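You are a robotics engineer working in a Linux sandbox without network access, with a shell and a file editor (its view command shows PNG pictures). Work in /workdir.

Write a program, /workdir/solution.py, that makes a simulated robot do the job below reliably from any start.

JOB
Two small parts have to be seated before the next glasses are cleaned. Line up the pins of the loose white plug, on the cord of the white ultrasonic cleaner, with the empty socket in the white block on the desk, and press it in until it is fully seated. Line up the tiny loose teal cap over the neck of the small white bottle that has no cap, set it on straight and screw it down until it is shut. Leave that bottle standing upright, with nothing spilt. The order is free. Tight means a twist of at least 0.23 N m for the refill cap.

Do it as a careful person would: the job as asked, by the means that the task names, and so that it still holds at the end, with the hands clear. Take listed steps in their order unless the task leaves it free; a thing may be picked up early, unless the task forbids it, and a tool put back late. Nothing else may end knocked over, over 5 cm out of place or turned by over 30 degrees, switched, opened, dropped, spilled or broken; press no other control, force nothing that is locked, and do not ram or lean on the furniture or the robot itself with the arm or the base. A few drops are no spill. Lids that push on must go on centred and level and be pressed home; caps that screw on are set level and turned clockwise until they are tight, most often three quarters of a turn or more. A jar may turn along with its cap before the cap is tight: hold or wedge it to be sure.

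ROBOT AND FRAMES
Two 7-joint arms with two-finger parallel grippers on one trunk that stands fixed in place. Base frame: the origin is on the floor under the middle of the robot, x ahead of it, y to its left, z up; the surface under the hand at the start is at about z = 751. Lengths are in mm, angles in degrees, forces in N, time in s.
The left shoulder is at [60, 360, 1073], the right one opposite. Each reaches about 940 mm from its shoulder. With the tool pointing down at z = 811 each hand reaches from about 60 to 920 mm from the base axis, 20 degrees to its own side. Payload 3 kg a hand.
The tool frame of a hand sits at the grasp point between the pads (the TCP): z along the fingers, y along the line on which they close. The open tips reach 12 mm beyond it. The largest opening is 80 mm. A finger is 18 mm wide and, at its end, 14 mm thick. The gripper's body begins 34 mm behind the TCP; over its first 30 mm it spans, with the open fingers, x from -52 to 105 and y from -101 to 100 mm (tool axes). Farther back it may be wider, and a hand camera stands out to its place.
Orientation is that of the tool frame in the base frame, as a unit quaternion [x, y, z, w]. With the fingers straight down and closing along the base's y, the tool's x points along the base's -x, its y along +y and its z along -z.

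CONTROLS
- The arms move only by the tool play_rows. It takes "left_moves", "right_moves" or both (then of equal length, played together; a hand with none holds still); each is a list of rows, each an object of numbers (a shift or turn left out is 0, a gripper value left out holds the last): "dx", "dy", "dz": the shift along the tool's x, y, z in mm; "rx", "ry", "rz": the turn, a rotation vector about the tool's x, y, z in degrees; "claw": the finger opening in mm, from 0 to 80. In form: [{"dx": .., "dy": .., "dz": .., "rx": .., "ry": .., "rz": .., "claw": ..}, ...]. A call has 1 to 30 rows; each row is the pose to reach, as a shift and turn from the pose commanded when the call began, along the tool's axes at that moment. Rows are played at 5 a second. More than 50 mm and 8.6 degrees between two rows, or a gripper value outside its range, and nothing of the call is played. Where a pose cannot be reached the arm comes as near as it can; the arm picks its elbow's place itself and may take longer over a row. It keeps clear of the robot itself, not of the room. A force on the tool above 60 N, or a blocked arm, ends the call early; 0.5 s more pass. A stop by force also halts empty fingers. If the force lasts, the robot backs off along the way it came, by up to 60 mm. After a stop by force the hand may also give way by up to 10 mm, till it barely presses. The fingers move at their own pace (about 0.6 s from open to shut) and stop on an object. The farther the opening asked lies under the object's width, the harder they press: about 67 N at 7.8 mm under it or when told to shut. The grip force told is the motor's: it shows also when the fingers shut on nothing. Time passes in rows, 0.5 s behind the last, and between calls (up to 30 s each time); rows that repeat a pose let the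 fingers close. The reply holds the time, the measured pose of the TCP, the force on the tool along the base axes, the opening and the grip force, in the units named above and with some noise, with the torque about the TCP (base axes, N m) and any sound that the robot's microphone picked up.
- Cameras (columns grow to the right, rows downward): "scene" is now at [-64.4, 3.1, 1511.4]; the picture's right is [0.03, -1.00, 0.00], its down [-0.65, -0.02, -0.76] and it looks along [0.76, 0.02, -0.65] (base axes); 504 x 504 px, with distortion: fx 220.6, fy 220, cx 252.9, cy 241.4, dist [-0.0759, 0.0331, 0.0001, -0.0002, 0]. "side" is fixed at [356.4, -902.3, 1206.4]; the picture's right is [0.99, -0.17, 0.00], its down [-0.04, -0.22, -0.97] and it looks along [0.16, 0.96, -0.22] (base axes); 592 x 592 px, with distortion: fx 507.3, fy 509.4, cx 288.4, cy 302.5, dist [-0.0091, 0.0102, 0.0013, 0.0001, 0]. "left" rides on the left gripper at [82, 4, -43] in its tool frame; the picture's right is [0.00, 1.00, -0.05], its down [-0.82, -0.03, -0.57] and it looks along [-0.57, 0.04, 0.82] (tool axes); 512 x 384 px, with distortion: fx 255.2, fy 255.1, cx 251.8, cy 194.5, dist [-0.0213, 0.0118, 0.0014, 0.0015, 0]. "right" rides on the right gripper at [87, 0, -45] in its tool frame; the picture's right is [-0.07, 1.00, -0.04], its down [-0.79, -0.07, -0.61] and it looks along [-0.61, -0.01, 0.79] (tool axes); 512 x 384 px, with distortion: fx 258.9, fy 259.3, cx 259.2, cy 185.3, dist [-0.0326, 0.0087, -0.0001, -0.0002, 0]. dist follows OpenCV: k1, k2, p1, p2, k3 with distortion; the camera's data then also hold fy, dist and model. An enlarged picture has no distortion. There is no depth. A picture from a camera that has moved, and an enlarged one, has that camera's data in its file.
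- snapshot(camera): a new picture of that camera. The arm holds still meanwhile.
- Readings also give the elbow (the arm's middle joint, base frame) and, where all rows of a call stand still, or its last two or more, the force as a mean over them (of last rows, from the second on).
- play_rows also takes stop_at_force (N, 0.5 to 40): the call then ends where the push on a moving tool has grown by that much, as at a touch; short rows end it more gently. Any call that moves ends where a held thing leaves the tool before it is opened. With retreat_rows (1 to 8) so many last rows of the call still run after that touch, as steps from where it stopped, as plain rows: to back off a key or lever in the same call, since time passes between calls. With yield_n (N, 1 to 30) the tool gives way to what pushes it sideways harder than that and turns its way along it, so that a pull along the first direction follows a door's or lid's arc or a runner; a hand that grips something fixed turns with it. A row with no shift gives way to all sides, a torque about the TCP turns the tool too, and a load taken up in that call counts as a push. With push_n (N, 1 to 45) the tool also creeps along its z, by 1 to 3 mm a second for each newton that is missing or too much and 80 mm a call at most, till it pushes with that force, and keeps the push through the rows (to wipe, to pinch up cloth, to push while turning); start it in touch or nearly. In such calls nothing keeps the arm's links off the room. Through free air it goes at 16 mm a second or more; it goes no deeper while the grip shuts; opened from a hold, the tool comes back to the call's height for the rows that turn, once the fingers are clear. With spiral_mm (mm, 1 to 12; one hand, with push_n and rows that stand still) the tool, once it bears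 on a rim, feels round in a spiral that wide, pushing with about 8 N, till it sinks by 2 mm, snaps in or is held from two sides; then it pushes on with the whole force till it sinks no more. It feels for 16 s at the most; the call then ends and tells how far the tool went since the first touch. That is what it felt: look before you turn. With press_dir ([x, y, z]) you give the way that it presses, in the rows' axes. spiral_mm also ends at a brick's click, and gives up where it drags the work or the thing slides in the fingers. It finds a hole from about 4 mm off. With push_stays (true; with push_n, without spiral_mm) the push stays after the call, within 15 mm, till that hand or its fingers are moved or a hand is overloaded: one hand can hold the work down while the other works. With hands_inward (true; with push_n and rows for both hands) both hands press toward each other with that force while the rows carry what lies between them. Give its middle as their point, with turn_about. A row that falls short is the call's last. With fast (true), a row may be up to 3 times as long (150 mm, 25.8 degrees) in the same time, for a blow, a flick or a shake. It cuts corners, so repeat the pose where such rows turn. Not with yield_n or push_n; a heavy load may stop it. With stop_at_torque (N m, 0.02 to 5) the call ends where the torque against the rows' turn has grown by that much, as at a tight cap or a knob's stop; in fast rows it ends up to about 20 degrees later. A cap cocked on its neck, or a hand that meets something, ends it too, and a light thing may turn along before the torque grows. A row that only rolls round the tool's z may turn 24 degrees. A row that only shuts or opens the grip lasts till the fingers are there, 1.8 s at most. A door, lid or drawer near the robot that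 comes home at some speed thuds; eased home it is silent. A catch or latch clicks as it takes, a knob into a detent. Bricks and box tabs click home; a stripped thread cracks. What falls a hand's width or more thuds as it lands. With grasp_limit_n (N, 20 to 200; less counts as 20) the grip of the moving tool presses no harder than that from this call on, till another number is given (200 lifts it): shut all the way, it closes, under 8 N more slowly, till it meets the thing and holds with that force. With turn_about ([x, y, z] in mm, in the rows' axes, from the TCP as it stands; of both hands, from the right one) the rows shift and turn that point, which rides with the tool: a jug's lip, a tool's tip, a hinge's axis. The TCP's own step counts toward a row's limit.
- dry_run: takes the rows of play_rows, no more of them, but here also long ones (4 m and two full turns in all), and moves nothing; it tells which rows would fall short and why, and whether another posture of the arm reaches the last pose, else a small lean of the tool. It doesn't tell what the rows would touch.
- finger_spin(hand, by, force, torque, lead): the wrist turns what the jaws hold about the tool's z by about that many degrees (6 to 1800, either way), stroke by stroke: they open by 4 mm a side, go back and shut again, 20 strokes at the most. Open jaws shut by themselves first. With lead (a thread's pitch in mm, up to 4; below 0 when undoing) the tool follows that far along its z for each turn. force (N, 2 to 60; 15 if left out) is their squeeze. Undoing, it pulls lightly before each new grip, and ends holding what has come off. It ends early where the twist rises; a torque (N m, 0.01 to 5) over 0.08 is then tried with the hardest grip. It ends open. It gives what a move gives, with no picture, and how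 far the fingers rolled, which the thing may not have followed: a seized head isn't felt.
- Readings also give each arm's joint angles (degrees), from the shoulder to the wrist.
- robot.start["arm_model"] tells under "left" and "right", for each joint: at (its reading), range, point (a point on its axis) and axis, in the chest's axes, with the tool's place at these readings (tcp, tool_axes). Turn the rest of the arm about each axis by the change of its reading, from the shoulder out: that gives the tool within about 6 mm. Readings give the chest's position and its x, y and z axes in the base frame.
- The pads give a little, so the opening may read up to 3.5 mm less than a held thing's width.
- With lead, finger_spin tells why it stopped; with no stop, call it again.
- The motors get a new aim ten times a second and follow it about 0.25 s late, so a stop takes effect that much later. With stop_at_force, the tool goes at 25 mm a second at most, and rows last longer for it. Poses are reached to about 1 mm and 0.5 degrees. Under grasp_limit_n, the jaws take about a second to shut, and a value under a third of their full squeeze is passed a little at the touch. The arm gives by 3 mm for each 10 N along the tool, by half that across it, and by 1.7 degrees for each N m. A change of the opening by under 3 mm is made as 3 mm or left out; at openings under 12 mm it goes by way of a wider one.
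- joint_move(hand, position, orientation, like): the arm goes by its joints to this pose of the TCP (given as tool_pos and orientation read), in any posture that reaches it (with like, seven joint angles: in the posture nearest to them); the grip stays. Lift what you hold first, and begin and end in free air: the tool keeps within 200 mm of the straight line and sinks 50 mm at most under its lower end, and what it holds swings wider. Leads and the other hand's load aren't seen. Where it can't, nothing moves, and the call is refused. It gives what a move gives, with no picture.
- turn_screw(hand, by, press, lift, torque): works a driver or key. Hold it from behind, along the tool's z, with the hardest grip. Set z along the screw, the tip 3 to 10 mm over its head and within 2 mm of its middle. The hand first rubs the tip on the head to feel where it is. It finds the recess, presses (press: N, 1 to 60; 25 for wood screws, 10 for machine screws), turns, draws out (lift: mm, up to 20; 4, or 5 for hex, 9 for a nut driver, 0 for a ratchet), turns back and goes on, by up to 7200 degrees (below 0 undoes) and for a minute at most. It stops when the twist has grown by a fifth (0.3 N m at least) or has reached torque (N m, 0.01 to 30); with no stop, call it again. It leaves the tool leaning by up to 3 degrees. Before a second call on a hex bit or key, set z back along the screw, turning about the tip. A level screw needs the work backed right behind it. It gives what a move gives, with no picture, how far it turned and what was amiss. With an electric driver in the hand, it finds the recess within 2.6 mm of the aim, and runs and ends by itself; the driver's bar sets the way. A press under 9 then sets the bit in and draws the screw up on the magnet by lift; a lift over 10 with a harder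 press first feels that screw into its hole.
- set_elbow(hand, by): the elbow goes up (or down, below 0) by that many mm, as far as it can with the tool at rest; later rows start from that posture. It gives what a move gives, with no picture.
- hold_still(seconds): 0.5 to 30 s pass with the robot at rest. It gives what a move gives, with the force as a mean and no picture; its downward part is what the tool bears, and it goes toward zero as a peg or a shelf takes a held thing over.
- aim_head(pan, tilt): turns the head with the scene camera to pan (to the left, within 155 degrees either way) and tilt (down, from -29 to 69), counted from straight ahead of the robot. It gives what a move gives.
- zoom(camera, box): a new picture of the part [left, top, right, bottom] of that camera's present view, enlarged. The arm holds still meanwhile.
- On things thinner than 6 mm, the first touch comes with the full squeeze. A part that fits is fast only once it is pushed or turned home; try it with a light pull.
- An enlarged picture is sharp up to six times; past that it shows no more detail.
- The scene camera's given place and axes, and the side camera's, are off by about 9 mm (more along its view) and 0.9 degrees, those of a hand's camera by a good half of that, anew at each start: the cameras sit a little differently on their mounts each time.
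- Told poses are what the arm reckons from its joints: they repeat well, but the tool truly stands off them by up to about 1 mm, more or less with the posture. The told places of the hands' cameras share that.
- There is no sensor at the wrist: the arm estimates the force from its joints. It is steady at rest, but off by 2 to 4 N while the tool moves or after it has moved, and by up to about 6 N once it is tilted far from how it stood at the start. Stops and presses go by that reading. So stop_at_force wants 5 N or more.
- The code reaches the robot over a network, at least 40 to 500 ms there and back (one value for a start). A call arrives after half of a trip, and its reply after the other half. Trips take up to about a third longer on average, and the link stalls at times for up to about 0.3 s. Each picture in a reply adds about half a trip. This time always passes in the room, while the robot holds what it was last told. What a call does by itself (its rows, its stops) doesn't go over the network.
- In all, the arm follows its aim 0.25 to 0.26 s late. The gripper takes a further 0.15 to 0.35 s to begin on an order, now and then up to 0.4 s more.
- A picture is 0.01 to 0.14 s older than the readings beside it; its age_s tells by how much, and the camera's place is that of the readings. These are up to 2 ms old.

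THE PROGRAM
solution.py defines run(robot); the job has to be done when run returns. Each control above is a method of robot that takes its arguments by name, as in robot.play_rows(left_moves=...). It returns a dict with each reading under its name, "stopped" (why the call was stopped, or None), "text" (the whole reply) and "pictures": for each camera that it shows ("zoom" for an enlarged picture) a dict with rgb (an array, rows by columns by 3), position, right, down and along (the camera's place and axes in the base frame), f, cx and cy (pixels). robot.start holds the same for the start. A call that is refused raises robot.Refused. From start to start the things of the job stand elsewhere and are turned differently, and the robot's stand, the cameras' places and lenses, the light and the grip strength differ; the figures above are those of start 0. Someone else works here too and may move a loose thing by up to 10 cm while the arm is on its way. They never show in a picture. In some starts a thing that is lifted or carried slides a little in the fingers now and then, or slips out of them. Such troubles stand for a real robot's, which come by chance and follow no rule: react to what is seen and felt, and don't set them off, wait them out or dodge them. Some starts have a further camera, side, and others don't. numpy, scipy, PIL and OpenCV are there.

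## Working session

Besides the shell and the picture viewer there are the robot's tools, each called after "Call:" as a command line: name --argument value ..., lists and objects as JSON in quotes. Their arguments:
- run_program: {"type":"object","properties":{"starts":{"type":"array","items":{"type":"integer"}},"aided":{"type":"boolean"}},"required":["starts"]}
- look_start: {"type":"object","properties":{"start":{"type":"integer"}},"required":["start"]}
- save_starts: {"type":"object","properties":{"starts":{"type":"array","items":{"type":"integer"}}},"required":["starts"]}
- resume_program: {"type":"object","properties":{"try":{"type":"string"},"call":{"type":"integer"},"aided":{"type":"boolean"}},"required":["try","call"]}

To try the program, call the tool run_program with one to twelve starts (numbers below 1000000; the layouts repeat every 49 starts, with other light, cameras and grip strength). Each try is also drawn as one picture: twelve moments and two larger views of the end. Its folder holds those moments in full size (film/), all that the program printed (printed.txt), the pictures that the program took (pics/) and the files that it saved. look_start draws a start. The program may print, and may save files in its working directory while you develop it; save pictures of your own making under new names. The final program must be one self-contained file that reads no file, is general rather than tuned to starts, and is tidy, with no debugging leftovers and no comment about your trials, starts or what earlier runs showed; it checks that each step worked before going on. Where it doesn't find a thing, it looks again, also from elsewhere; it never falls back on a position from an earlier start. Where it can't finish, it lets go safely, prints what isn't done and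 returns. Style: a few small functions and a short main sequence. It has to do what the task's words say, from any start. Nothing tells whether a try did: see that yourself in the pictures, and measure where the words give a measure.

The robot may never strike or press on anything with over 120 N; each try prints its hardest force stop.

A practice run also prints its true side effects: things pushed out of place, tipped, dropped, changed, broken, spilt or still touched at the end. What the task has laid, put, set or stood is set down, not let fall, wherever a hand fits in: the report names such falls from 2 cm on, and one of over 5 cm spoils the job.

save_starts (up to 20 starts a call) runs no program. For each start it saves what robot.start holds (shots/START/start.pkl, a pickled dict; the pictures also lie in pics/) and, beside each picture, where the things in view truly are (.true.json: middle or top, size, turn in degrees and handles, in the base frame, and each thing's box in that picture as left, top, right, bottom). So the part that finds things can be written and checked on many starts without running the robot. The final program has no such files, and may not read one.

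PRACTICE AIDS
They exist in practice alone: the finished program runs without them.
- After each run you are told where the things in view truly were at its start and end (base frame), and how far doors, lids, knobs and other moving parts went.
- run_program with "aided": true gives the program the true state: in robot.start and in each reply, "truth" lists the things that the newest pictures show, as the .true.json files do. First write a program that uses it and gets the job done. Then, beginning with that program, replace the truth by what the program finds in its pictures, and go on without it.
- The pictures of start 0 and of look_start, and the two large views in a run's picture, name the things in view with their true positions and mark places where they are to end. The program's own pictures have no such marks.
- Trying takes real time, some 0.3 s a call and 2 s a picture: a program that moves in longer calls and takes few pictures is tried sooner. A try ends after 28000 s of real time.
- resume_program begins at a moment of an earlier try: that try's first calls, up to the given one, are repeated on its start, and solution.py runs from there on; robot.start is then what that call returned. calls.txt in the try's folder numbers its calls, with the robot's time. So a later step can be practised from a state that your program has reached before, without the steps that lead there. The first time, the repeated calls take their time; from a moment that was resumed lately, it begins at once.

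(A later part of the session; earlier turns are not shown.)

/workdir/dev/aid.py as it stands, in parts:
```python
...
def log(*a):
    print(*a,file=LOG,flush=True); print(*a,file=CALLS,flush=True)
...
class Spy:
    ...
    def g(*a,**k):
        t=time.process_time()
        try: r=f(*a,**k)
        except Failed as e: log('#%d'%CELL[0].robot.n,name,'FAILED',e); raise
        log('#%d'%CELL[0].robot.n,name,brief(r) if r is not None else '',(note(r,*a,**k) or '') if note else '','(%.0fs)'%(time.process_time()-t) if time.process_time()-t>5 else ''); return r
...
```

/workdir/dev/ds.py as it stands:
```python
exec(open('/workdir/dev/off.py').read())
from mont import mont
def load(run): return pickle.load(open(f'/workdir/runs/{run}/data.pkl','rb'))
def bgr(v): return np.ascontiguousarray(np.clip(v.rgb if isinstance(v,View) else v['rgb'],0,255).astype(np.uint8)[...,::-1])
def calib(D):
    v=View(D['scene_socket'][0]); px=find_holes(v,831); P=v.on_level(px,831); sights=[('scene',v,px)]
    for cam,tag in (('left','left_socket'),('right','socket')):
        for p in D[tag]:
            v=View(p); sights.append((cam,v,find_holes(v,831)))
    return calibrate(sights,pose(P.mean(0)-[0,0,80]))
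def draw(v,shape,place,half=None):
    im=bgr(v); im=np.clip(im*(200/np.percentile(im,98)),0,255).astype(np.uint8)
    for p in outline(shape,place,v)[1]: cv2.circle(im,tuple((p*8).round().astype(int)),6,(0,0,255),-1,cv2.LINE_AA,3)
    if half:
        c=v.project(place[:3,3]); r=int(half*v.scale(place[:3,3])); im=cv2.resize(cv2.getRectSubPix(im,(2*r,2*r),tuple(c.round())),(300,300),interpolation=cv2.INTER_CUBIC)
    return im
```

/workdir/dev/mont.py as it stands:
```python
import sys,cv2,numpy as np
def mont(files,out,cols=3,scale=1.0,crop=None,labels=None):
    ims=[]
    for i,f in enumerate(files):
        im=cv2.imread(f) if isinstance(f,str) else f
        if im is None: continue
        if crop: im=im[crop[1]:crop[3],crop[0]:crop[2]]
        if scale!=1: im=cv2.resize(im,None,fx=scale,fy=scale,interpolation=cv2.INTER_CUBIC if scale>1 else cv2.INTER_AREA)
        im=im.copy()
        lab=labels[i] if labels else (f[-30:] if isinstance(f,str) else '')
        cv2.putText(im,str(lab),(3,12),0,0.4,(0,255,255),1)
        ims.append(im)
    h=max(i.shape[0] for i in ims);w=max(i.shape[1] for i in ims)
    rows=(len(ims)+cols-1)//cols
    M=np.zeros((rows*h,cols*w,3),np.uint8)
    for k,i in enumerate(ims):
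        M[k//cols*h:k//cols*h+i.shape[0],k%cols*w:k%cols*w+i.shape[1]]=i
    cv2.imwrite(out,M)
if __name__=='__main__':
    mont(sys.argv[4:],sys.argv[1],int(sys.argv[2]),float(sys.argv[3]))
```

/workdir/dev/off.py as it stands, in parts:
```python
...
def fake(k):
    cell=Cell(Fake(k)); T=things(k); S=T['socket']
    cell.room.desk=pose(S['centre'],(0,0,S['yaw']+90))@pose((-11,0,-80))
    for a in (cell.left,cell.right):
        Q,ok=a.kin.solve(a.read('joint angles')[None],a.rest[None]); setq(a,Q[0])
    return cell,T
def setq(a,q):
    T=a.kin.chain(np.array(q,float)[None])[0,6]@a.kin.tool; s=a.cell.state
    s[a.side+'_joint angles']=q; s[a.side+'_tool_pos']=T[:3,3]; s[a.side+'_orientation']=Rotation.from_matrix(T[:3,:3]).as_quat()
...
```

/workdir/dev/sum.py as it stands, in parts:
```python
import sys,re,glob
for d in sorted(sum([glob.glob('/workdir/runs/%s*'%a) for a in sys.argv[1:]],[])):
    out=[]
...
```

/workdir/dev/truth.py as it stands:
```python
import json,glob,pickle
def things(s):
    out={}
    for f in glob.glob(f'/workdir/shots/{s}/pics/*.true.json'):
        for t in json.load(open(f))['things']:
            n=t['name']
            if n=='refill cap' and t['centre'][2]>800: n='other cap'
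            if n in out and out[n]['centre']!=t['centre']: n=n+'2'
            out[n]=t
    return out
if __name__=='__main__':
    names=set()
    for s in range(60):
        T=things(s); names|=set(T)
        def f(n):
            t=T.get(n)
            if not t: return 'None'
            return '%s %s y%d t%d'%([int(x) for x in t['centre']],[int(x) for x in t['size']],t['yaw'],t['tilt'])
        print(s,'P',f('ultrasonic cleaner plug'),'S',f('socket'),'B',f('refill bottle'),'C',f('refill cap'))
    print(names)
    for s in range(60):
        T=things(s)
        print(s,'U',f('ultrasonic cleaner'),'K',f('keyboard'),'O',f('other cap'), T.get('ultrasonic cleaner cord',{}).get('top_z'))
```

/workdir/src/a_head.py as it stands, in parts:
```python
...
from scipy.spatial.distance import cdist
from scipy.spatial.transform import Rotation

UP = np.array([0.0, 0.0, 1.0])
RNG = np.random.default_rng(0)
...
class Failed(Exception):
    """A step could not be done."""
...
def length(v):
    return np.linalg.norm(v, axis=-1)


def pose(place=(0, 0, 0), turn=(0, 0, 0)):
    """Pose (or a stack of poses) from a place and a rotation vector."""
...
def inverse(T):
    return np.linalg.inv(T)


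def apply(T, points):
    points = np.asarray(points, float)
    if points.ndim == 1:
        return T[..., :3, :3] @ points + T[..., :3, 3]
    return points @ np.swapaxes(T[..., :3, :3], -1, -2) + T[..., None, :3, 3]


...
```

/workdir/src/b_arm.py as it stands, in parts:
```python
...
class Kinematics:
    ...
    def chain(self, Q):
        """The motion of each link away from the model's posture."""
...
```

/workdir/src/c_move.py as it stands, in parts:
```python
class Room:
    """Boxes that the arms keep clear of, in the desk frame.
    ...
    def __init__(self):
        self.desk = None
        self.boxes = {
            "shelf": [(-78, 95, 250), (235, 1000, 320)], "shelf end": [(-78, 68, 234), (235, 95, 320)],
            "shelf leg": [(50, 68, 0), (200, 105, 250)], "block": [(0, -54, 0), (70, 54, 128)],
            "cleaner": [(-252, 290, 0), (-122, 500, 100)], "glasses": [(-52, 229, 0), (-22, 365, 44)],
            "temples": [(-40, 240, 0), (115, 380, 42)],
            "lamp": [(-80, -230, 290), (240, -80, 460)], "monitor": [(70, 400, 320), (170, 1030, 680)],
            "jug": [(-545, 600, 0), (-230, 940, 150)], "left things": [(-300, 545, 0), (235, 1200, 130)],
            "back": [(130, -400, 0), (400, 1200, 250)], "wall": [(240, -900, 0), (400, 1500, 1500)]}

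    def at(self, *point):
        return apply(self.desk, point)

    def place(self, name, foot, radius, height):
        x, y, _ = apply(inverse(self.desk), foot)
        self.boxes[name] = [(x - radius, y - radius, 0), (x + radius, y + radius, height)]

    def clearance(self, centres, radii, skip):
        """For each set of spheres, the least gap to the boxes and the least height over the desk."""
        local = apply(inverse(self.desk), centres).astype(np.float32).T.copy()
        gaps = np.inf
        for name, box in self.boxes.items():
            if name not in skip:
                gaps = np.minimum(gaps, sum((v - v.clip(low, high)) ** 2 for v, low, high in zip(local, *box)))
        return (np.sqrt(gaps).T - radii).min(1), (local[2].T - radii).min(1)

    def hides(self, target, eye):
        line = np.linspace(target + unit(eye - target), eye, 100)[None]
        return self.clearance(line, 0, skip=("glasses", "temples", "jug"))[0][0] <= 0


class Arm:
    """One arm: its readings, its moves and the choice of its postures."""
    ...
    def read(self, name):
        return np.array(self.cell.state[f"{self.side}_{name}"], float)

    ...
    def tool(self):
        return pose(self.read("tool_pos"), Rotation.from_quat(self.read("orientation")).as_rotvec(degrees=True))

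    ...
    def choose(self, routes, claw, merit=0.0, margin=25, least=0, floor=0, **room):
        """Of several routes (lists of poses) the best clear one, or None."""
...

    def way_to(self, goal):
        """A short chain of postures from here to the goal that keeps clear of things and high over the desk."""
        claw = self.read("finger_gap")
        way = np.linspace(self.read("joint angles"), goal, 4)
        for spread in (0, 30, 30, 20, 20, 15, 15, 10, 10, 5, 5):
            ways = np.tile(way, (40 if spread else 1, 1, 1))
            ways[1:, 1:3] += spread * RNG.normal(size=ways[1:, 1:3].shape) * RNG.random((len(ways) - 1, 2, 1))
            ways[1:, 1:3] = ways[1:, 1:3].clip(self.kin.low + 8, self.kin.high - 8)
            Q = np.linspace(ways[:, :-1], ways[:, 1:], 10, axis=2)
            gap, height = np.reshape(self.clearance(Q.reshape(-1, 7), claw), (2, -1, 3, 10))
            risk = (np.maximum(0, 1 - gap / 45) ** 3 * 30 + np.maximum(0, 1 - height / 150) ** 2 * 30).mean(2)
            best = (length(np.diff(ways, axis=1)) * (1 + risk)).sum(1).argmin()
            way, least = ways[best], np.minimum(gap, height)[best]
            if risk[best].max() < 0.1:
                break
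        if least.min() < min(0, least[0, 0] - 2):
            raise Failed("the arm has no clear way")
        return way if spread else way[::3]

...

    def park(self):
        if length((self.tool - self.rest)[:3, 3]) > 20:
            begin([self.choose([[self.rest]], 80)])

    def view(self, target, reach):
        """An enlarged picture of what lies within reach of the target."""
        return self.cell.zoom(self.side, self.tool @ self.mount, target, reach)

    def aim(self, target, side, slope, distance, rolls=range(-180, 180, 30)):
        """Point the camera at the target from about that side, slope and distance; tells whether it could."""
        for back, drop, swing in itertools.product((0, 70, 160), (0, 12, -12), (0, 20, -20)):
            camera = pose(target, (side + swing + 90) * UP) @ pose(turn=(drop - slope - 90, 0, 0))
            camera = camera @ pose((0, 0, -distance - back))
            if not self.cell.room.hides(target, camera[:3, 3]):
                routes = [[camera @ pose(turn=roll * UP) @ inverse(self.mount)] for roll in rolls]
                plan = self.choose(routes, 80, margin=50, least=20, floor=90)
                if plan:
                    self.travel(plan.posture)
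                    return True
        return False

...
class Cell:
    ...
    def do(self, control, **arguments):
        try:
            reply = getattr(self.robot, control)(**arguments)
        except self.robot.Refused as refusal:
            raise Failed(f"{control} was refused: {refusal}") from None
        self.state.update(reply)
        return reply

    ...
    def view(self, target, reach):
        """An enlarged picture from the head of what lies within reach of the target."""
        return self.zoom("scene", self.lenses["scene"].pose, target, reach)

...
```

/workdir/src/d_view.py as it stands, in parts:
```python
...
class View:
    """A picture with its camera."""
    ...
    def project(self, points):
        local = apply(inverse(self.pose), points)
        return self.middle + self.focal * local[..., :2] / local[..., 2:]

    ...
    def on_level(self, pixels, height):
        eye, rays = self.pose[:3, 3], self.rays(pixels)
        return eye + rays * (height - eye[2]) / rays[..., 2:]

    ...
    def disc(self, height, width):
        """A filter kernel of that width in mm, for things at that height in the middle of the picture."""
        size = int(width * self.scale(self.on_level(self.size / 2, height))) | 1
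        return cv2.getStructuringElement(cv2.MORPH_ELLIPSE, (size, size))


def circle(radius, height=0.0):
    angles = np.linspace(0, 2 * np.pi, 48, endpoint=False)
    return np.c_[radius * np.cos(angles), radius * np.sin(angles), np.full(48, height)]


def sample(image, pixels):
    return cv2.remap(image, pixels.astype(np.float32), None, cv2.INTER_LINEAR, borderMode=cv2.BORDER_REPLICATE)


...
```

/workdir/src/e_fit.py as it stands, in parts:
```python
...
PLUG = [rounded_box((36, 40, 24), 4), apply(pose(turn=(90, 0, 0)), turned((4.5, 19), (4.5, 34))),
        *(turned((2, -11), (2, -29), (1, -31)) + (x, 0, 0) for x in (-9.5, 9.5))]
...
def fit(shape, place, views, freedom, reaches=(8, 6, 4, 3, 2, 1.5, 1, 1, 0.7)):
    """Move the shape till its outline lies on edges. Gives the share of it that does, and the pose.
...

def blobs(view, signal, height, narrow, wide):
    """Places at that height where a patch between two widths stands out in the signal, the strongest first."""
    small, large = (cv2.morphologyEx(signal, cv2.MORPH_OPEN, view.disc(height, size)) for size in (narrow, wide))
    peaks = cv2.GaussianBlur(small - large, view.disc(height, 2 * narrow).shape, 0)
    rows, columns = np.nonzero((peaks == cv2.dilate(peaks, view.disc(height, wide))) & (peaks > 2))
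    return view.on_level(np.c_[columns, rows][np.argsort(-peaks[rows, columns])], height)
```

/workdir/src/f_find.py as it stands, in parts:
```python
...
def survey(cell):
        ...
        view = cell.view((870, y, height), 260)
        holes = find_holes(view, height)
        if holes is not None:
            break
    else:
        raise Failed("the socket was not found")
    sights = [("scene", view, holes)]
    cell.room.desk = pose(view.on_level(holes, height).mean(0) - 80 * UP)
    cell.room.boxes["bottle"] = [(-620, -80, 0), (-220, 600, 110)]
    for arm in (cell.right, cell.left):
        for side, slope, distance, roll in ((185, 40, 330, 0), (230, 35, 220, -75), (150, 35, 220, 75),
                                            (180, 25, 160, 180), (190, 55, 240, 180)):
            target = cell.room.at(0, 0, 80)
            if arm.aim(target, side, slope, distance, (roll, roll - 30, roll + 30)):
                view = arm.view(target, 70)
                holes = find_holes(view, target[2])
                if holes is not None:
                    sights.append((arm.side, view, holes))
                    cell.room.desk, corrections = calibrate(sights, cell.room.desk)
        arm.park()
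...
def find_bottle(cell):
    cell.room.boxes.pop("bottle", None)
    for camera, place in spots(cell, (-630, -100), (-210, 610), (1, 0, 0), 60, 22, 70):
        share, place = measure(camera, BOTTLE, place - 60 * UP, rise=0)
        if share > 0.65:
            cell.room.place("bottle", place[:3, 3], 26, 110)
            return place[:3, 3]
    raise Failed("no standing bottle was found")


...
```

```bash
cd /workdir && python - <<'E'
s=open('src/c_move.py').read()
a=s.index('    def way_to(self'); b=s.index('    def park(self)')
s=s[:a]+'''    def rate(self, ways):
        """For chains of postures: their cost, the way covered along each, and how far it stays within safe gaps."""
        Q = ways.reshape(-1, 7)
        gap, height = np.reshape(self.clearance(Q, self.read("finger_gap")), (2, len(ways), -1))
        places = (self.kin.chain(Q)[:, 6] @ self.kin.tool)[:, :3, 3].reshape(len(ways), -1, 3)
        strides = length(np.gradient(places, axis=1)) + 2 * length(np.gradient(ways, axis=1))
        risk = 60 * np.maximum(0, 1 - gap / 90) ** 3 + 30 * np.maximum(0, 1 - height / 160) ** 2
        run, gap = strides.cumsum(1), np.minimum(gap, height)
        needed = np.minimum(gap[:, :1] + run / 12, gap[:, -1:] + (run[:, -1:] - run) / 12).clip(max=45) - 10
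        return (strides * (1 + risk)).sum(1), run, (gap - needed).min(1)

    def way_to(self, goal):
        """Postures that lead to the goal in short stages, well clear of things and high over the desk."""
        curve = binom.pmf(range(5), 4, np.linspace(0, 1, 60)[:, None])
        best = np.linspace(self.read("joint angles"), goal, 5)
        for spread in (0, 35, 50, 70):
            middle = best
            while spread > 4:
                knots = np.tile(best, (32, 1, 1))
                knots[1:, 1:4] = RNG.normal(middle[1:4], spread, (31, 3, 7)).clip(self.kin.low + 5, self.kin.high - 5)
                cost, _, safety = self.rate(curve @ knots)
                knots = knots[np.argsort(cost - 100 * np.minimum(safety, 0))]
                best, middle, spread = knots[0], knots[:6].mean(0), spread * 0.8
            cost, run, safety = (value[0] for value in self.rate(curve @ best[None]))
            if safety > 0 and (spread or cost < 1.3 * run[-1]):
                stops = np.linspace(0, run[-1], int(run[-1] / 220) + 2)[1:]
                return (curve @ best)[np.searchsorted(run, stops)]
        raise Failed("the arm has no clear way")

    def travel(self, goal):
        """Go to a posture by the joints."""
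        for Q in self.way_to(goal):
            T = self.kin.chain(Q[None])[0, 6] @ self.kin.tool
            if self.cell.do("joint_move", hand=self.side, position=T[:3, 3].tolist(), like=Q.tolist(),
                            orientation=Rotation.from_matrix(T[:3, :3]).as_quat().tolist())["stopped"]:
                raise Failed("the arm met something on its way")

'''+s[b:]
a=s.index('        self.boxes = {'); b=s.index('    def hides(')
s=s[:a]+'''        self.boxes = {
            "shelf": [(-80, 95, 250), (235, 1000, 320)], "shelf end": [(-80, 68, 234), (235, 95, 320)],
            "shelf leg": [(50, 68, 0), (200, 105, 250)], "block": [(0, -54, 0), (70, 54, 128)],
            "cleaner": [(-252, 290, 0), (-122, 500, 100)], "glasses": [(-52, 229, 0), (-22, 365, 44)],
            "temples": [(-40, 240, 0), (115, 380, 42)],
            "lamp": [(-80, -240, 285), (240, -60, 460)], "monitor": [(70, 400, 320), (170, 1030, 680)],
            "jug": [(-530, 615, 0), (-245, 940, 150)], "left things": [(-300, 545, 0), (235, 1200, 130)],
            "back": [(130, -400, 0), (400, 1200, 250)], "wall": [(240, -900, 0), (400, 1500, 1500)],
            "side wall": [(-1500, -900, 0), (400, -720, 1500)]}

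    def at(self, *point):
        return apply(self.desk, point)

    def note_bottle(self, foot):
        """The bottle is kept as its axis; clearance() adds its radius."""
        x, y, _ = apply(inverse(self.desk), foot)
        self.boxes["bottle"] = [(x, y, 0), (x, y, 90)]

    def clearance(self, centres, radii, skip):
        """For each set of spheres, the least gap to the boxes and the least height over the desk."""
        local = apply(inverse(self.desk), centres).astype(np.float32).T.copy()
        gaps = np.inf
        for name, box in self.boxes.items():
            if name not in skip:
                gap = np.sqrt(sum((v - v.clip(low, high)) ** 2 for v, low, high in zip(local, *np.float32(box))))
                gaps = np.minimum(gaps, gap - 23 * (name == "bottle"))
        return (gaps.T - radii).min(1), (local[2].T - radii).min(1)

'''+s[b:]
s=s.replace("plan = self.choose(routes, 80, margin=50, least=20, floor=90)","plan = self.choose(routes, 80, margin=80, least=45, floor=65)")
s=s.replace("itertools.product((0, 70, 160), (0, 12, -12), (0, 20, -20))","itertools.product((0, 50, 110, 190), (0, 12, -12), (0, 20, -20))")
open('src/c_move.py','w').write(s)
s=open('src/a_head.py').read()
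s=s.replace("import Rotation\n","import Rotation\nfrom scipy.stats import binom\n")
open('src/a_head.py','w').write(s)
s=open('src/f_find.py').read()
s=s.replace('''cell.room.boxes["bottle"] = [(-620''','''cell.room.boxes["unknown"] = [(-620''').replace('''cell.room.boxes.pop("bottle", None)''','''cell.room.boxes.pop("unknown", None)
    cell.room.boxes.pop("bottle", None)''').replace('''cell.room.place("bottle", place[:3, 3], 26, 110)''','''cell.room.note_bottle(place[:3, 3])''')
s=s.replace('''((185, 40, 330, 0), (230, 35, 220, -75), (150, 35, 220, 75),
                                            (180, 25, 160, 180), (190, 55, 240, 180))''','''((180, 35, 400, 180), (180, 22, 250, 180), (205, 35, 260, 260),
                                            (155, 35, 260, 100), (180, 45, 230, 20))''')
open('src/f_find.py','w').write(s)
E
cat > /tmp/a.py <<'E'
exec(open('/workdir/dev/off.py').read())
for k in (1,8,23,35,40,36):
    cell,T=fake(k)
    cell.room.boxes["unknown"] = [(-620, -80, 0), (-220, 600, 110)]
    def trv(a,q):
        t=time.time()
        w=np.r_[a.read('joint angles')[None],a.way_to(q)]; Q=np.linspace(w[:-1],w[1:],20,axis=1).reshape(-1,7); g,h=a.clearance(Q,80); P=(a.kin.chain(Q)[:,6]@a.kin.tool)[:,:3,3]
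        print('n%d L%d/%d g%d h%d %.0fs'%(len(w)-1,length(np.diff(P,axis=0)).sum(),length(P[0]-P[-1]),g.min(),h.min(),time.time()-t),end=' '); setq(a,q)
    Arm.travel=trv
    for arm in (cell.right, cell.left):
        print(k,arm.side[0],end=': ')
        for side, slope, distance, roll in ((180, 35, 400, 180), (180, 22, 250, 180), (205, 35, 260, 260),(155, 35, 260, 100), (180, 45, 230, 20)):
            target=cell.room.at(0,0,80)
            r=arm.aim(target, side, slope, distance, (roll, roll - 30, roll + 30))
            print('d%d'%length((arm.tool@arm.mount)[:3,3]-target) if r else 'NO',end=' | ')
        arm.park(); print()
E
python /tmp/a.py
```

```text
1 r: n3 L367/354 g127 h296 0s d399 | n2 L150/149 g47 h157 1s d249 | n3 L201/72 g47 h157 0s d310 | n3 L219/111 g53 h163 0s d309 | n3 L187/49 g46 h163 1s d279 | n4 L484/466 g46 h190 1s 
1 l: n6 L844/748 g95 h280 0s d399 | n1 L108/107 g66 h176 0s d299 | NO | n2 L273/42 g45 h162 1s d309 | n5 L494/75 g45 h162 0s d280 | n6 L843/827 g64 h178 1s 
8 r: n4 L540/514 g129 h273 0s d400 | n2 L152/151 g47 h153 1s d249 | n4 L357/72 g47 h128 1s d260 | n4 L373/162 g45 h128 1s d310 | n3 L211/69 g45 h155 1s d280 | n5 L626/606 g69 h183 1s 
8 l: n5 L651/600 g115 h276 0s d400 | n2 L189/157 g47 h157 1s d249 | n2 L121/63 g47 h154 1s d310 | n4 L276/200 g45 h154 1s d369 | n4 L469/157 g45 h163 1s d279 | n5 L711/694 g66 h184 0s 
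23 r: n4 L565/534 g125 h278 0s d400 | n2 L150/148 g47 h157 1s d249 | n2 L85/63 g47 h157 1s d310 | n3 L232/124 g47 h157 0s d310 | n4 L382/76 g47 h157 1s d280 | n5 L650/629 g72 h182 0s 
23 l: n5 L667/617 g122 h278 0s d399 | n2 L173/150 g47 h157 1s d250 | n3 L237/126 g47 h157 0s d369 | n3 L260/133 g50 h160 1s d310 | n4 L312/94 g44 h145 0s d230 | n6 L789/739 g47 h145 0s 
35 r: n3 L326/315 g119 h296 0s d399 | n2 L149/148 g47 h157 1s d250 | n3 L229/49 g39 h127 1s d259 | n3 L272/119 g47 h127 1s d310 | n3 L203/35 g50 h185 1s d279 | n4 L454/428 g52 h185 1s 
35 l: n6 L878/773 g90 h274 0s d400 | n1 L109/109 g64 h173 0s d299 | NO | n3 L178/42 g50 h160 1s d310 | n6 L810/67 g50 h160 1s d279 | n6 L874/838 g68 h180 1s 
40 r: n4 L506/486 g124 h284 0s d399 | n2 L150/149 g47 h157 1s d249 | n2 L166/28 g47 h143 1s d260 | n3 L243/110 g55 h143 1s d310 | n3 L239/87 g46 h146 1s d229 | n6 L669/626 g47 h146 1s 
40 l: n5 L798/720 g116 h272 0s d400 | n1 L108/107 g64 h172 0s d300 | NO | n3 L234/126 g62 h172 1s d370 | n4 L367/127 g51 h178 1s d279 | n6 L836/787 g51 h178 1s 
36 r: n3 L390/379 g110 h296 0s d399 | n2 L165/148 g47 h157 1s d249 | n4 L370/49 g47 h131 1s d260 | n4 L309/110 g50 h131 1s d310 | n3 L197/47 g54 h178 1s d280 | n4 L502/484 g58 h178 1s 
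36 l: n6 L948/808 g109 h279 0s d399 | n2 L133/132 g63 h176 0s d299 | NO | n2 L68/43 g59 h176 1s d310 | n3 L121/52 g59 h183 1s d339 | n6 L860/825 g77 h187 0s 
```

```bash
cd /workdir && cat >> dev/ds.py <<'E'
def unpack(p): return View(dict(p,rgb=cv2.imdecode(p['rgb'],1)))
def runs(*pats): return [os.path.basename(d) for p in pats for d in sorted(glob.glob('/workdir/runs/%s*'%p))]
def sheet(ims,cols,out='/tmp/m.png'):
    h=max(i.shape[0] for i in ims); w=max(i.shape[1] for i in ims); rows=-(-len(ims)//cols); M=np.zeros((rows*h,cols*w,3),np.uint8)
    for k,i in enumerate(ims):
        if i.ndim==2: i=np.dstack([np.clip(i,0,255).astype(np.uint8)]*3)
        M[k//cols*h:k//cols*h+i.shape[0],k%cols*w:k%cols*w+i.shape[1]]=i
    cv2.imwrite(out,M)
def label(im,t): cv2.putText(im,t,(3,14),0,0.45,(0,255,255),1,cv2.LINE_AA); return im
E
cat > /tmp/a.py <<'E'
exec(open('/workdir/dev/ds.py').read())
ims=[]
for r in runs('029'):
    D=load(r); v=unpack(D['coarse'][0]['view']); plug=D['fit_plug'][0]['r'][1]; desk=D['desk']
    ims.append(label(np.ascontiguousarray(bgr(v)[30:370,60:460]),r))
    def col(v,P): c=np.log(np.median(sample(v.rgb,v.project(P[None]))[0],0)+5); return np.array([c[1],c[0]-c[1],c[2]-c[1]])
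    out=[]
    for c in D['coarse'][:2]:
        v=unpack(c['view'])
        w=col(v,apply(plug,PLUG[0]*0.5)); m=col(v,apply(desk,np.array([(x,y,2) for x in range(-230,-30,20) for y in range(130,260,20)],float))); s=col(v,apply(desk,circle(25)[:,::-1]+(0,0,80)))
        out+=['plug-mat',w-m]+(['sock-mat',s-m] if not out else [])
    print(r[9:],*out)
sheet(ims,4)
E
python /tmp/a.py
```

```text
106 plug-mat [ 0.43  0.08 -0.04] sock-mat [ 0.28  0.1  -0.08] plug-mat [ 0.23  0.07 -0.1 ]
107 plug-mat [ 0.42  0.03 -0.11] sock-mat [ 0.13  0.03 -0.12] plug-mat [ 0.4   0.04 -0.09]
121 plug-mat [ 0.37 -0.01 -0.12] sock-mat [ 0.13 -0.   -0.1 ] plug-mat [ 0.32 -0.02 -0.12]
131 plug-mat [ 0.22  0.03 -0.03] sock-mat [ 0.11  0.05 -0.11] plug-mat [ 0.2   0.04 -0.05]
132 plug-mat [ 0.29  0.07 -0.03] sock-mat [ 0.17  0.09 -0.03] plug-mat [ 0.25  0.07 -0.04]
133 plug-mat [ 0.43  0.05 -0.08] sock-mat [ 0.32  0.03 -0.09] plug-mat [ 0.39  0.03 -0.07]
134 plug-mat [ 0.58  0.03 -0.07] sock-mat [ 0.23  0.05 -0.1 ] plug-mat [-0.06  0.01 -0.1 ]
138 plug-mat [ 0.54  0.08 -0.06] sock-mat [ 0.34  0.08 -0.06] plug-mat [ 0.57  0.07 -0.07]
140 plug-mat [ 0.42  0.02 -0.1 ] sock-mat [ 0.29  0.01 -0.09] plug-mat [ 0.42  0.02 -0.12]
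143 plug-mat [ 0.35 -0.    0.02] sock-mat [ 0.12  0.03 -0.07] plug-mat [-0.08  0.02 -0.07]
144 plug-mat [ 0.57  0.   -0.05] sock-mat [ 0.39  0.04 -0.12] plug-mat [ 0.22  0.05 -0.1 ]
99 plug-mat [ 0.29  0.04 -0.04] sock-mat [ 0.1   0.06 -0.1 ] plug-mat [ 0.24  0.06 -0.04]
```

View /tmp/m.png

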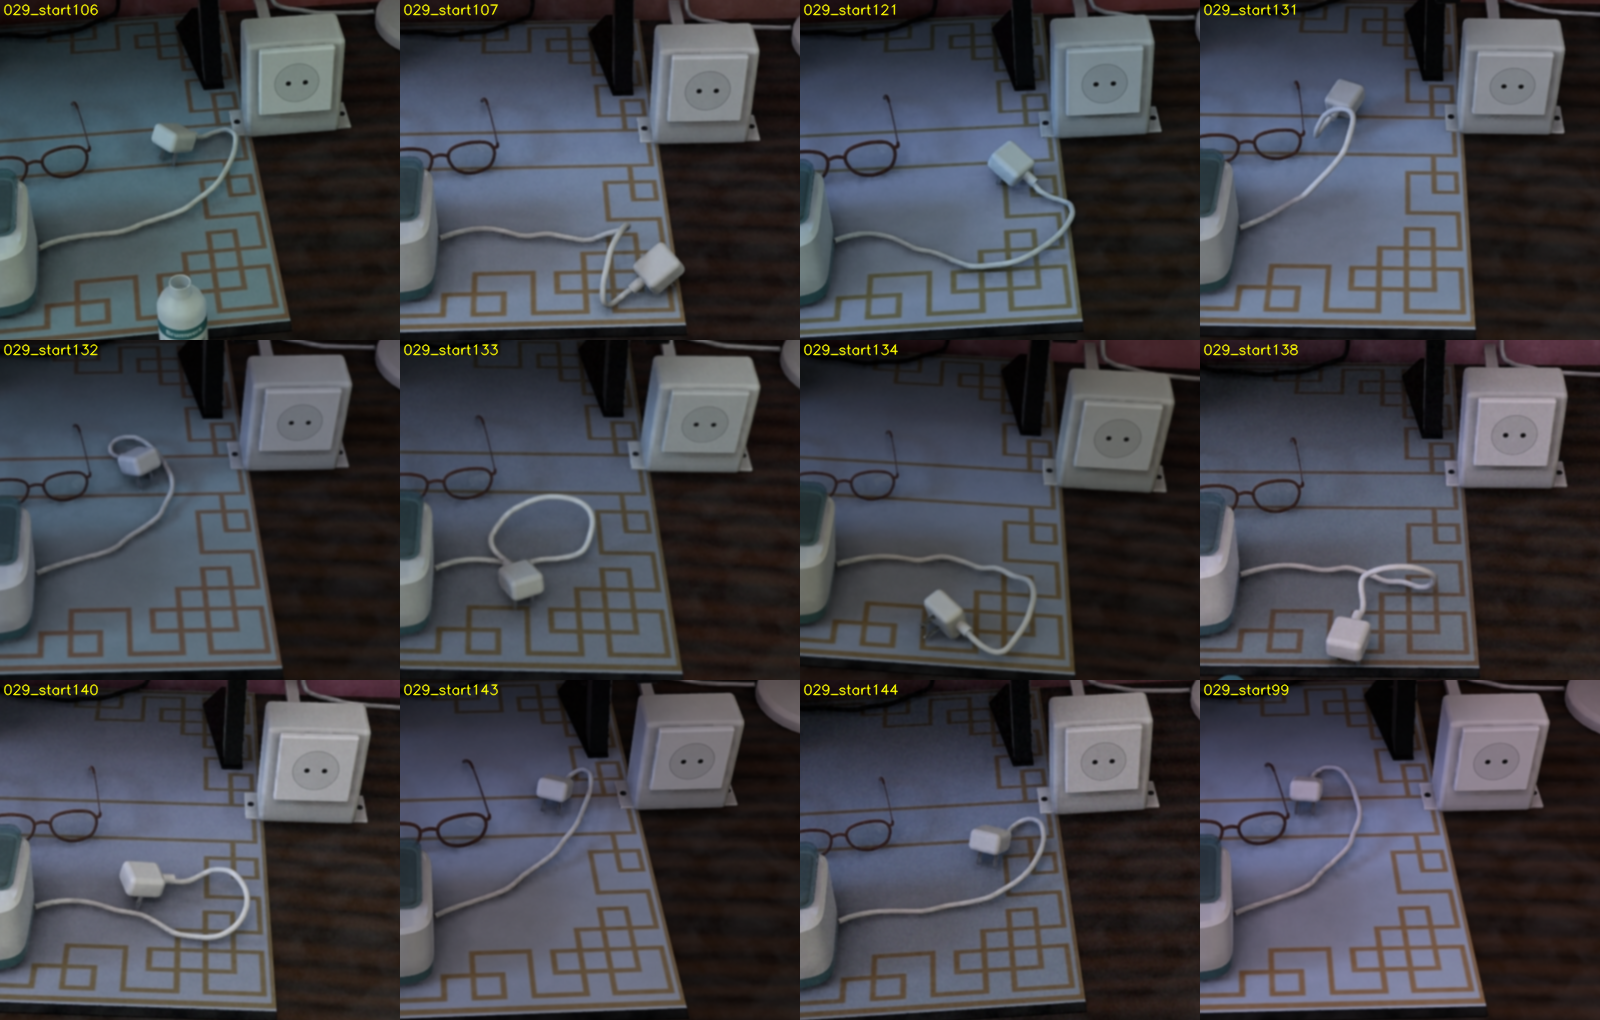

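```bash
cd /workdir && python - <<'E'
s=open('src/e_fit.py').read()
a=s.index('def blobs(')
s=s[:a]+'''def blobs(view, signal, height, narrow, wide):
    """Places at that height where a patch between two widths stands out in the signal, the strongest first."""
    window = view.disc(height, wide)
    ring = [np.roll(signal, step, (0, 1)) for step in circle(len(window) / 2)[::2, :2].astype(int)]
    peaks = cv2.erode(signal, view.disc(height, narrow)) - np.sort(ring, axis=0)[15]
    peaks = cv2.GaussianBlur(peaks, view.disc(height, narrow).shape, 0)
    rows, columns = np.nonzero((peaks == cv2.dilate(peaks, window)) & (peaks > 0))
    return view.on_level(np.c_[columns, rows][np.argsort(-peaks[rows, columns])], height)


'''
open('src/e_fit.py','w').write(s)
E
cat > /tmp/a.py <<'E'
exec(open('/workdir/dev/ds.py').read())
import json
from PIL import Image
def pic(f,c): return View(dict(json.load(open(f[:-3]+'json')),rgb=np.array(Image.open(f))[...,:3]),c)
def test(v,room,low,high,col,h,n,w,true):
    o=[]
    for p in blobs(v,np.log(v.rgb+25)@np.float32(col),room.desk[2,3]+h,n,w):
        l=apply(inverse(room.desk),p)[:2]
        if all(l>low) and all(l<high) and not room.hides(p,v.pose[:3,3]): o.append(length((p-true)[:2]))
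    k=[i for i,e in enumerate(o) if e<25]
    return ('%d:%2d/%d'%(k[0],o[k[0]],len(o)) if k else ' -- ').ljust(8)
for r in runs('028','029'):
    D=load(r); room=Room(); room.desk=D['desk']; k=int(r.split('start')[1]); T=things(k%49)
    if 'coarse' in D: V=[unpack(c['view']) for c in D['coarse']]
    else: V=[pic(sorted(glob.glob(f'/workdir/runs/{r}/pics/*.png'))[-9],D['corr']['scene'])]
    F=sorted(glob.glob(f'/workdir/runs/{r}/pics/*.png')); i=[j for j,f in enumerate(F) if 'scene' in f][2]
    b=test(pic(F[i+1],D['corr']['scene']),room,(-630,-100),(-210,610),(1,0,0),60,20,110,T['refill bottle']['centre'])
    c=test(pic(F[i+1],D['corr']['scene']),room,(-630,-150),(-150,610),(-1,1,0),8,12,45,D['truth']['refill cap'][0]['centre'] if 'truth' in D else T['refill cap']['centre'])
    room.note_bottle(np.array(T['refill bottle']['centre']))
    print(r[9:].ljust(4),*[test(v,room,(-420,-80),(90,340),col,28,n,70,T['ultrasonic cleaner plug']['centre']) for col,n in (((1,0,0),16),((1,1,-1),14)) for v in V],'| b',b,'c',c)
E
python /tmp/a.py
```

```text
13   0: 5/14  0: 2/13  | b 0: 5/8   c 0: 2/86 
32   1:12/8   0:13/10  | b 0: 6/7   c 0: 5/67 
106  1: 9/14  1: 9/23  1: 3/17  1: 9/14  1: 9/18  0: 5/15  | b 1: 9/6   c 0: 1/77 
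107  1: 9/10  0:13/28  1: 6/26  1:12/12  1:13/31  1: 6/24  | b 0: 8/7   c 0: 2/83 
121  1:10/12  0: 2/20  1: 9/18  0:14/12  0: 0/18  0:12/15  | b 0:16/7   c 0: 6/89 
131  0: 7/14  1: 7/21  1: 7/23  0: 6/14  0: 4/15  0: 5/17  | b 0:12/10  c 0: 7/82 
132  1: 8/14  1: 4/16  1:11/20  0:13/15  1: 1/12  0:12/19  | b 0: 6/6   c 0: 0/92 
133  0: 2/15  0:11/21  0: 1/22  0: 2/16  0:11/16  0: 3/18  | b 0: 3/9   c 0: 2/85 
134  0: 3/13  1: 8/22  0: 9/28  0: 5/12  2:15/16  0: 1/25  | b 0: 4/10  c 0: 2/80 
138  0:13/7   0:15/27  0: 1/28  0:15/10  0:15/21  0: 2/20  | b 0: 5/5   c 0: 0/65 
140  0:11/10  0: 4/15  0: 5/21  0:10/12  0: 0/17  0: 5/21  | b  --      c 0: 0/79 
143  1: 9/17  1:14/22  1: 2/26  1: 9/12  1:13/15  0: 2/18  | b 0: 7/11  c 0: 4/89 
144  0: 3/11  1:10/26  1: 5/20  0: 3/10  0: 8/21  1: 5/20  | b  --      c 0: 2/80 
99   1: 7/14  1: 8/14  1: 2/23  1: 7/12  1: 8/14  0: 2/15  | b 0: 6/9   c 0: 1/89 
```

```bash
cd /workdir && cat > /tmp/b.py <<'E'
src=open('/tmp/a.py').read(); exec(src[:src.index('for r in runs')])
for r in runs('028','029'):
    D=load(r); room=Room(); room.desk=D['desk']; k=int(r.split('start')[1]); T=things(k%49)
    if 'coarse' in D: V=[unpack(c['view']) for c in D['coarse']]
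    else: V=[pic(sorted(glob.glob(f'/workdir/runs/{r}/pics/*.png'))[-9],D['corr']['scene'])]
    F=sorted(glob.glob(f'/workdir/runs/{r}/pics/*.png')); i=[j for j,f in enumerate(F) if 'scene' in f][2]
    b=[test(pic(F[i+1],D['corr']['scene']),room,(-630,-100),(-210,610),(1,0,0),h,n,w,T['refill bottle']['centre']) for h,n,w in ((30,12,80),(30,16,70),(45,8,90))]
    room.note_bottle(np.array(T['refill bottle']['centre']))
    v=V[0]; o=[]; true=T['ultrasonic cleaner plug']['centre']
    for p in blobs(v,np.log(v.rgb+25)@np.float32((1,1,-1)),room.desk[2,3]+28,14,70):
        l=apply(inverse(room.desk),p)[:2]
        if all(l>(-420,-80)) and all(l<(90,340)) and not room.hides(p,v.pose[:3,3]) and len(o)<4:
            f=max((fit(PLUG[:1],pose(p,t),[v],(4,4,4,10,10,10),(12,9,6,4,3,2,1.5,1.2)) for t in Rotation.random(8,random_state=RNG).as_rotvec(degrees=True)),key=lambda f:f.share)
            q=v.on_level(v.project(f.place[:3,3]),p[2])
            o.append('%.2f %s'%(f.share,('*%d'%length((q-true)[:2]) if length((p-true)[:2])<25 else '%d,%d'%tuple(l)).ljust(9)))
    print(r[9:].ljust(4),*o,'|',*b)
E
python /tmp/b.py
```

```text
13   0.98 *1        0.75 -296,62   0.79 -5,-41    0.83 -296,293  | 0:24/33  0:22/18   --     
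32   0.96 *8        0.75 -293,61   0.88 -290,276  0.78 -6,-41    |  --      1:23/17  0:24/25 
106  0.91 -351,157  0.99 *6        0.67 -295,61   0.82 -296,294  |  --      1:23/14   --     
107  0.81 -293,63   0.98 *3        0.79 -297,294  0.76 -1,328    |  --      1:18/17   --     
121  0.97 *4        0.72 -291,60   0.84 -293,295  0.77 -6,-42    | 1:18/26  1:10/20   --     
131  0.92 *4        0.69 -286,61   0.82 -288,298  0.75 -3,-41    |  --      1:11/21   --     
132  0.96 *8        0.68 -291,64   0.80 -292,306  0.44 -415,172  |  --      1:22/18  0:16/26 
133  0.89 *3        0.75 -290,65   0.80 -2,-41    0.83 -293,300  |  --      1:20/24  0:17/26 
134  0.96 *12       0.66 -297,60   0.78 -7,-42    0.85 -296,283  | 0:23/29  0:24/24   --     
138  0.97 *7        0.74 -296,59   0.80 -6,-40    0.83 -299,290  |  --      1:20/17   --     
140  0.98 *3        0.71 -295,59   0.67 -5,-40    0.83 -295,286  | 0:18/35  0:19/21   --     
143  0.72 -290,68   0.95 *5        0.76 -290,309  0.44 -415,166  |  --      1:18/23  0:23/27 
144  0.97 *4        0.73 -291,60   0.81 -293,289  0.69 -4,-45    | 1:19/32  1:21/16   --     
99   0.76 -291,68   0.92 *7        0.80 -293,306  0.86 -1,330    | 0:24/33  1:20/26  0:11/28 
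```

```bash
cd /workdir && cat > /tmp/b.py <<'E'
src=open('/tmp/a.py').read(); exec(src[:src.index('for r in runs')])
def blobs(view, signal, height, narrow, wide):
    small, large = (cv2.morphologyEx(signal, cv2.MORPH_OPEN, view.disc(height, size)) for size in (narrow, wide))
    ring = [np.roll(small, step, (0, 1)) for step in circle(len(view.disc(height,wide)) / 2)[::2, :2].astype(int)]
    peaks = small - (1-W)*large - W*np.sort(ring, axis=0)[18]
    window=view.disc(height, 2*narrow)
    peaks = cv2.GaussianBlur(peaks, window.shape, 0)
    rows, columns = np.nonzero((peaks == cv2.dilate(peaks, view.disc(height, 3*narrow))) & (peaks > 0.03))
    return view.on_level(np.c_[columns, rows][np.argsort(-peaks[rows, columns])], height)
for r in runs('028','029'):
    D=load(r); room=Room(); room.desk=D['desk']; k=int(r.split('start')[1]); T=things(k%49)
    if 'coarse' in D: V=[unpack(c['view']) for c in D['coarse']]
    else: V=[pic(sorted(glob.glob(f'/workdir/runs/{r}/pics/*.png'))[-9],D['corr']['scene'])]*3
    F=sorted(glob.glob(f'/workdir/runs/{r}/pics/*.png')); i=[j for j,f in enumerate(F) if 'scene' in f][2]
    o=[]
    for W in (0,0.5,1):
        room.boxes.pop('bottle',None)
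        o+=['|',test(pic(F[i+1],D['corr']['scene']),room,(-630,-100),(-210,610),(1,0,0),55,20,70,T['refill bottle']['centre'])]
        o+=[test(pic(F[i+1],D['corr']['scene']),room,(-630,-150),(-150,610),(-1,1,0),8,12,45,D['truth']['refill cap'][0]['centre'] if 'truth' in D else T['refill cap']['centre'])]
        room.note_bottle(np.array(T['refill bottle']['centre']))
        o+=[test(v,room,(-420,-80),(90,340),(1,1,-1),28,16,70,T['ultrasonic cleaner plug']['centre']) for v in V[:2]]
    print(r[9:].ljust(4),*o)
E
python /tmp/b.py
```

```text
13   | 0:14/36  0: 2/75  1: 5/23  1: 5/23  | 0:15/42  0: 2/75  0: 1/25  0: 1/25  | 1:17/26  0: 3/34  0: 2/8   0: 2/8  
32   | 0:17/32  0: 5/87  2:11/23  2:11/23  | 0:21/35  0: 3/79  0:10/24  0:10/24  | 0:23/25  0: 3/26  0: 9/11  0: 9/11 
106  |  --      0: 1/81  2: 4/20  2: 2/38  | 1:16/32  0: 1/78  1: 5/22  2: 2/37  | 1:18/23  0: 1/39  1: 7/9   0: 8/19 
107  | 0:14/31  0: 4/93  2: 7/20  3:14/40  | 0:18/34  0: 2/82  0: 8/18  1:13/37  | 0:20/27  0: 2/31  0: 8/10  0:11/20 
121  |  --      0: 6/88  3: 9/20  3:10/35  |  --      0: 6/76  0:10/21  1: 5/40  |  --      0: 6/31  0: 9/12  0: 2/16 
131  | 0:19/35  0: 8/90  1: 4/24  1:11/35  |  --      0: 7/80  0: 5/24  0: 8/33  |  --      0: 7/30  0: 7/13  0: 5/15 
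132  | 0: 9/32  0: 0/95  0: 5/21  1: 0/36  | 0:14/41  0: 0/85  0: 7/25  0: 0/39  | 0:14/24  0: 0/31  0:11/9   0: 2/12 
133  | 0:13/36  0: 1/96  0: 5/28  2:19/43  | 0:14/43  0: 1/94  0: 2/31  0:15/44  | 0:14/28  0: 1/52  0: 2/11  0:12/24 
134  | 0: 9/38  0: 2/88  0: 3/29  4:11/34  | 0:10/43  0: 2/77  0: 3/28  2:11/37  | 1:14/29  0: 3/21  0: 2/10  0:11/21 
138  | 0:13/31  0: 1/103 2: 8/20  0:18/39  | 0:18/35  0: 0/76  0:11/22  0:15/37  | 0:20/23  0: 0/25  0:10/9   0:12/13 
140  | 0:18/33  0: 0/96  2: 8/24  1: 1/34  | 1:17/38  0: 0/80  0: 7/25  0: 0/31  | 1:16/25  0: 0/29  0: 7/8   0: 2/11 
143  | 0:11/34  0: 3/95  2: 3/28  3:10/44  | 0:16/40  0: 4/82  0: 5/29  1:10/38  | 0:18/27  0: 4/29  0: 7/10  0:10/20 
144  |  --      0: 2/112 1: 3/25  3: 6/45  |  --      0: 2/92  0: 3/27  0: 6/47  |  --      0: 2/35  0: 4/11  0: 8/21 
99   | 0: 9/36  0: 1/98  0: 7/25  1:10/37  | 0:13/38  0: 1/86  0: 8/29  0:10/37  | 0:16/25  0: 1/31  0: 8/11  0:10/18 
```

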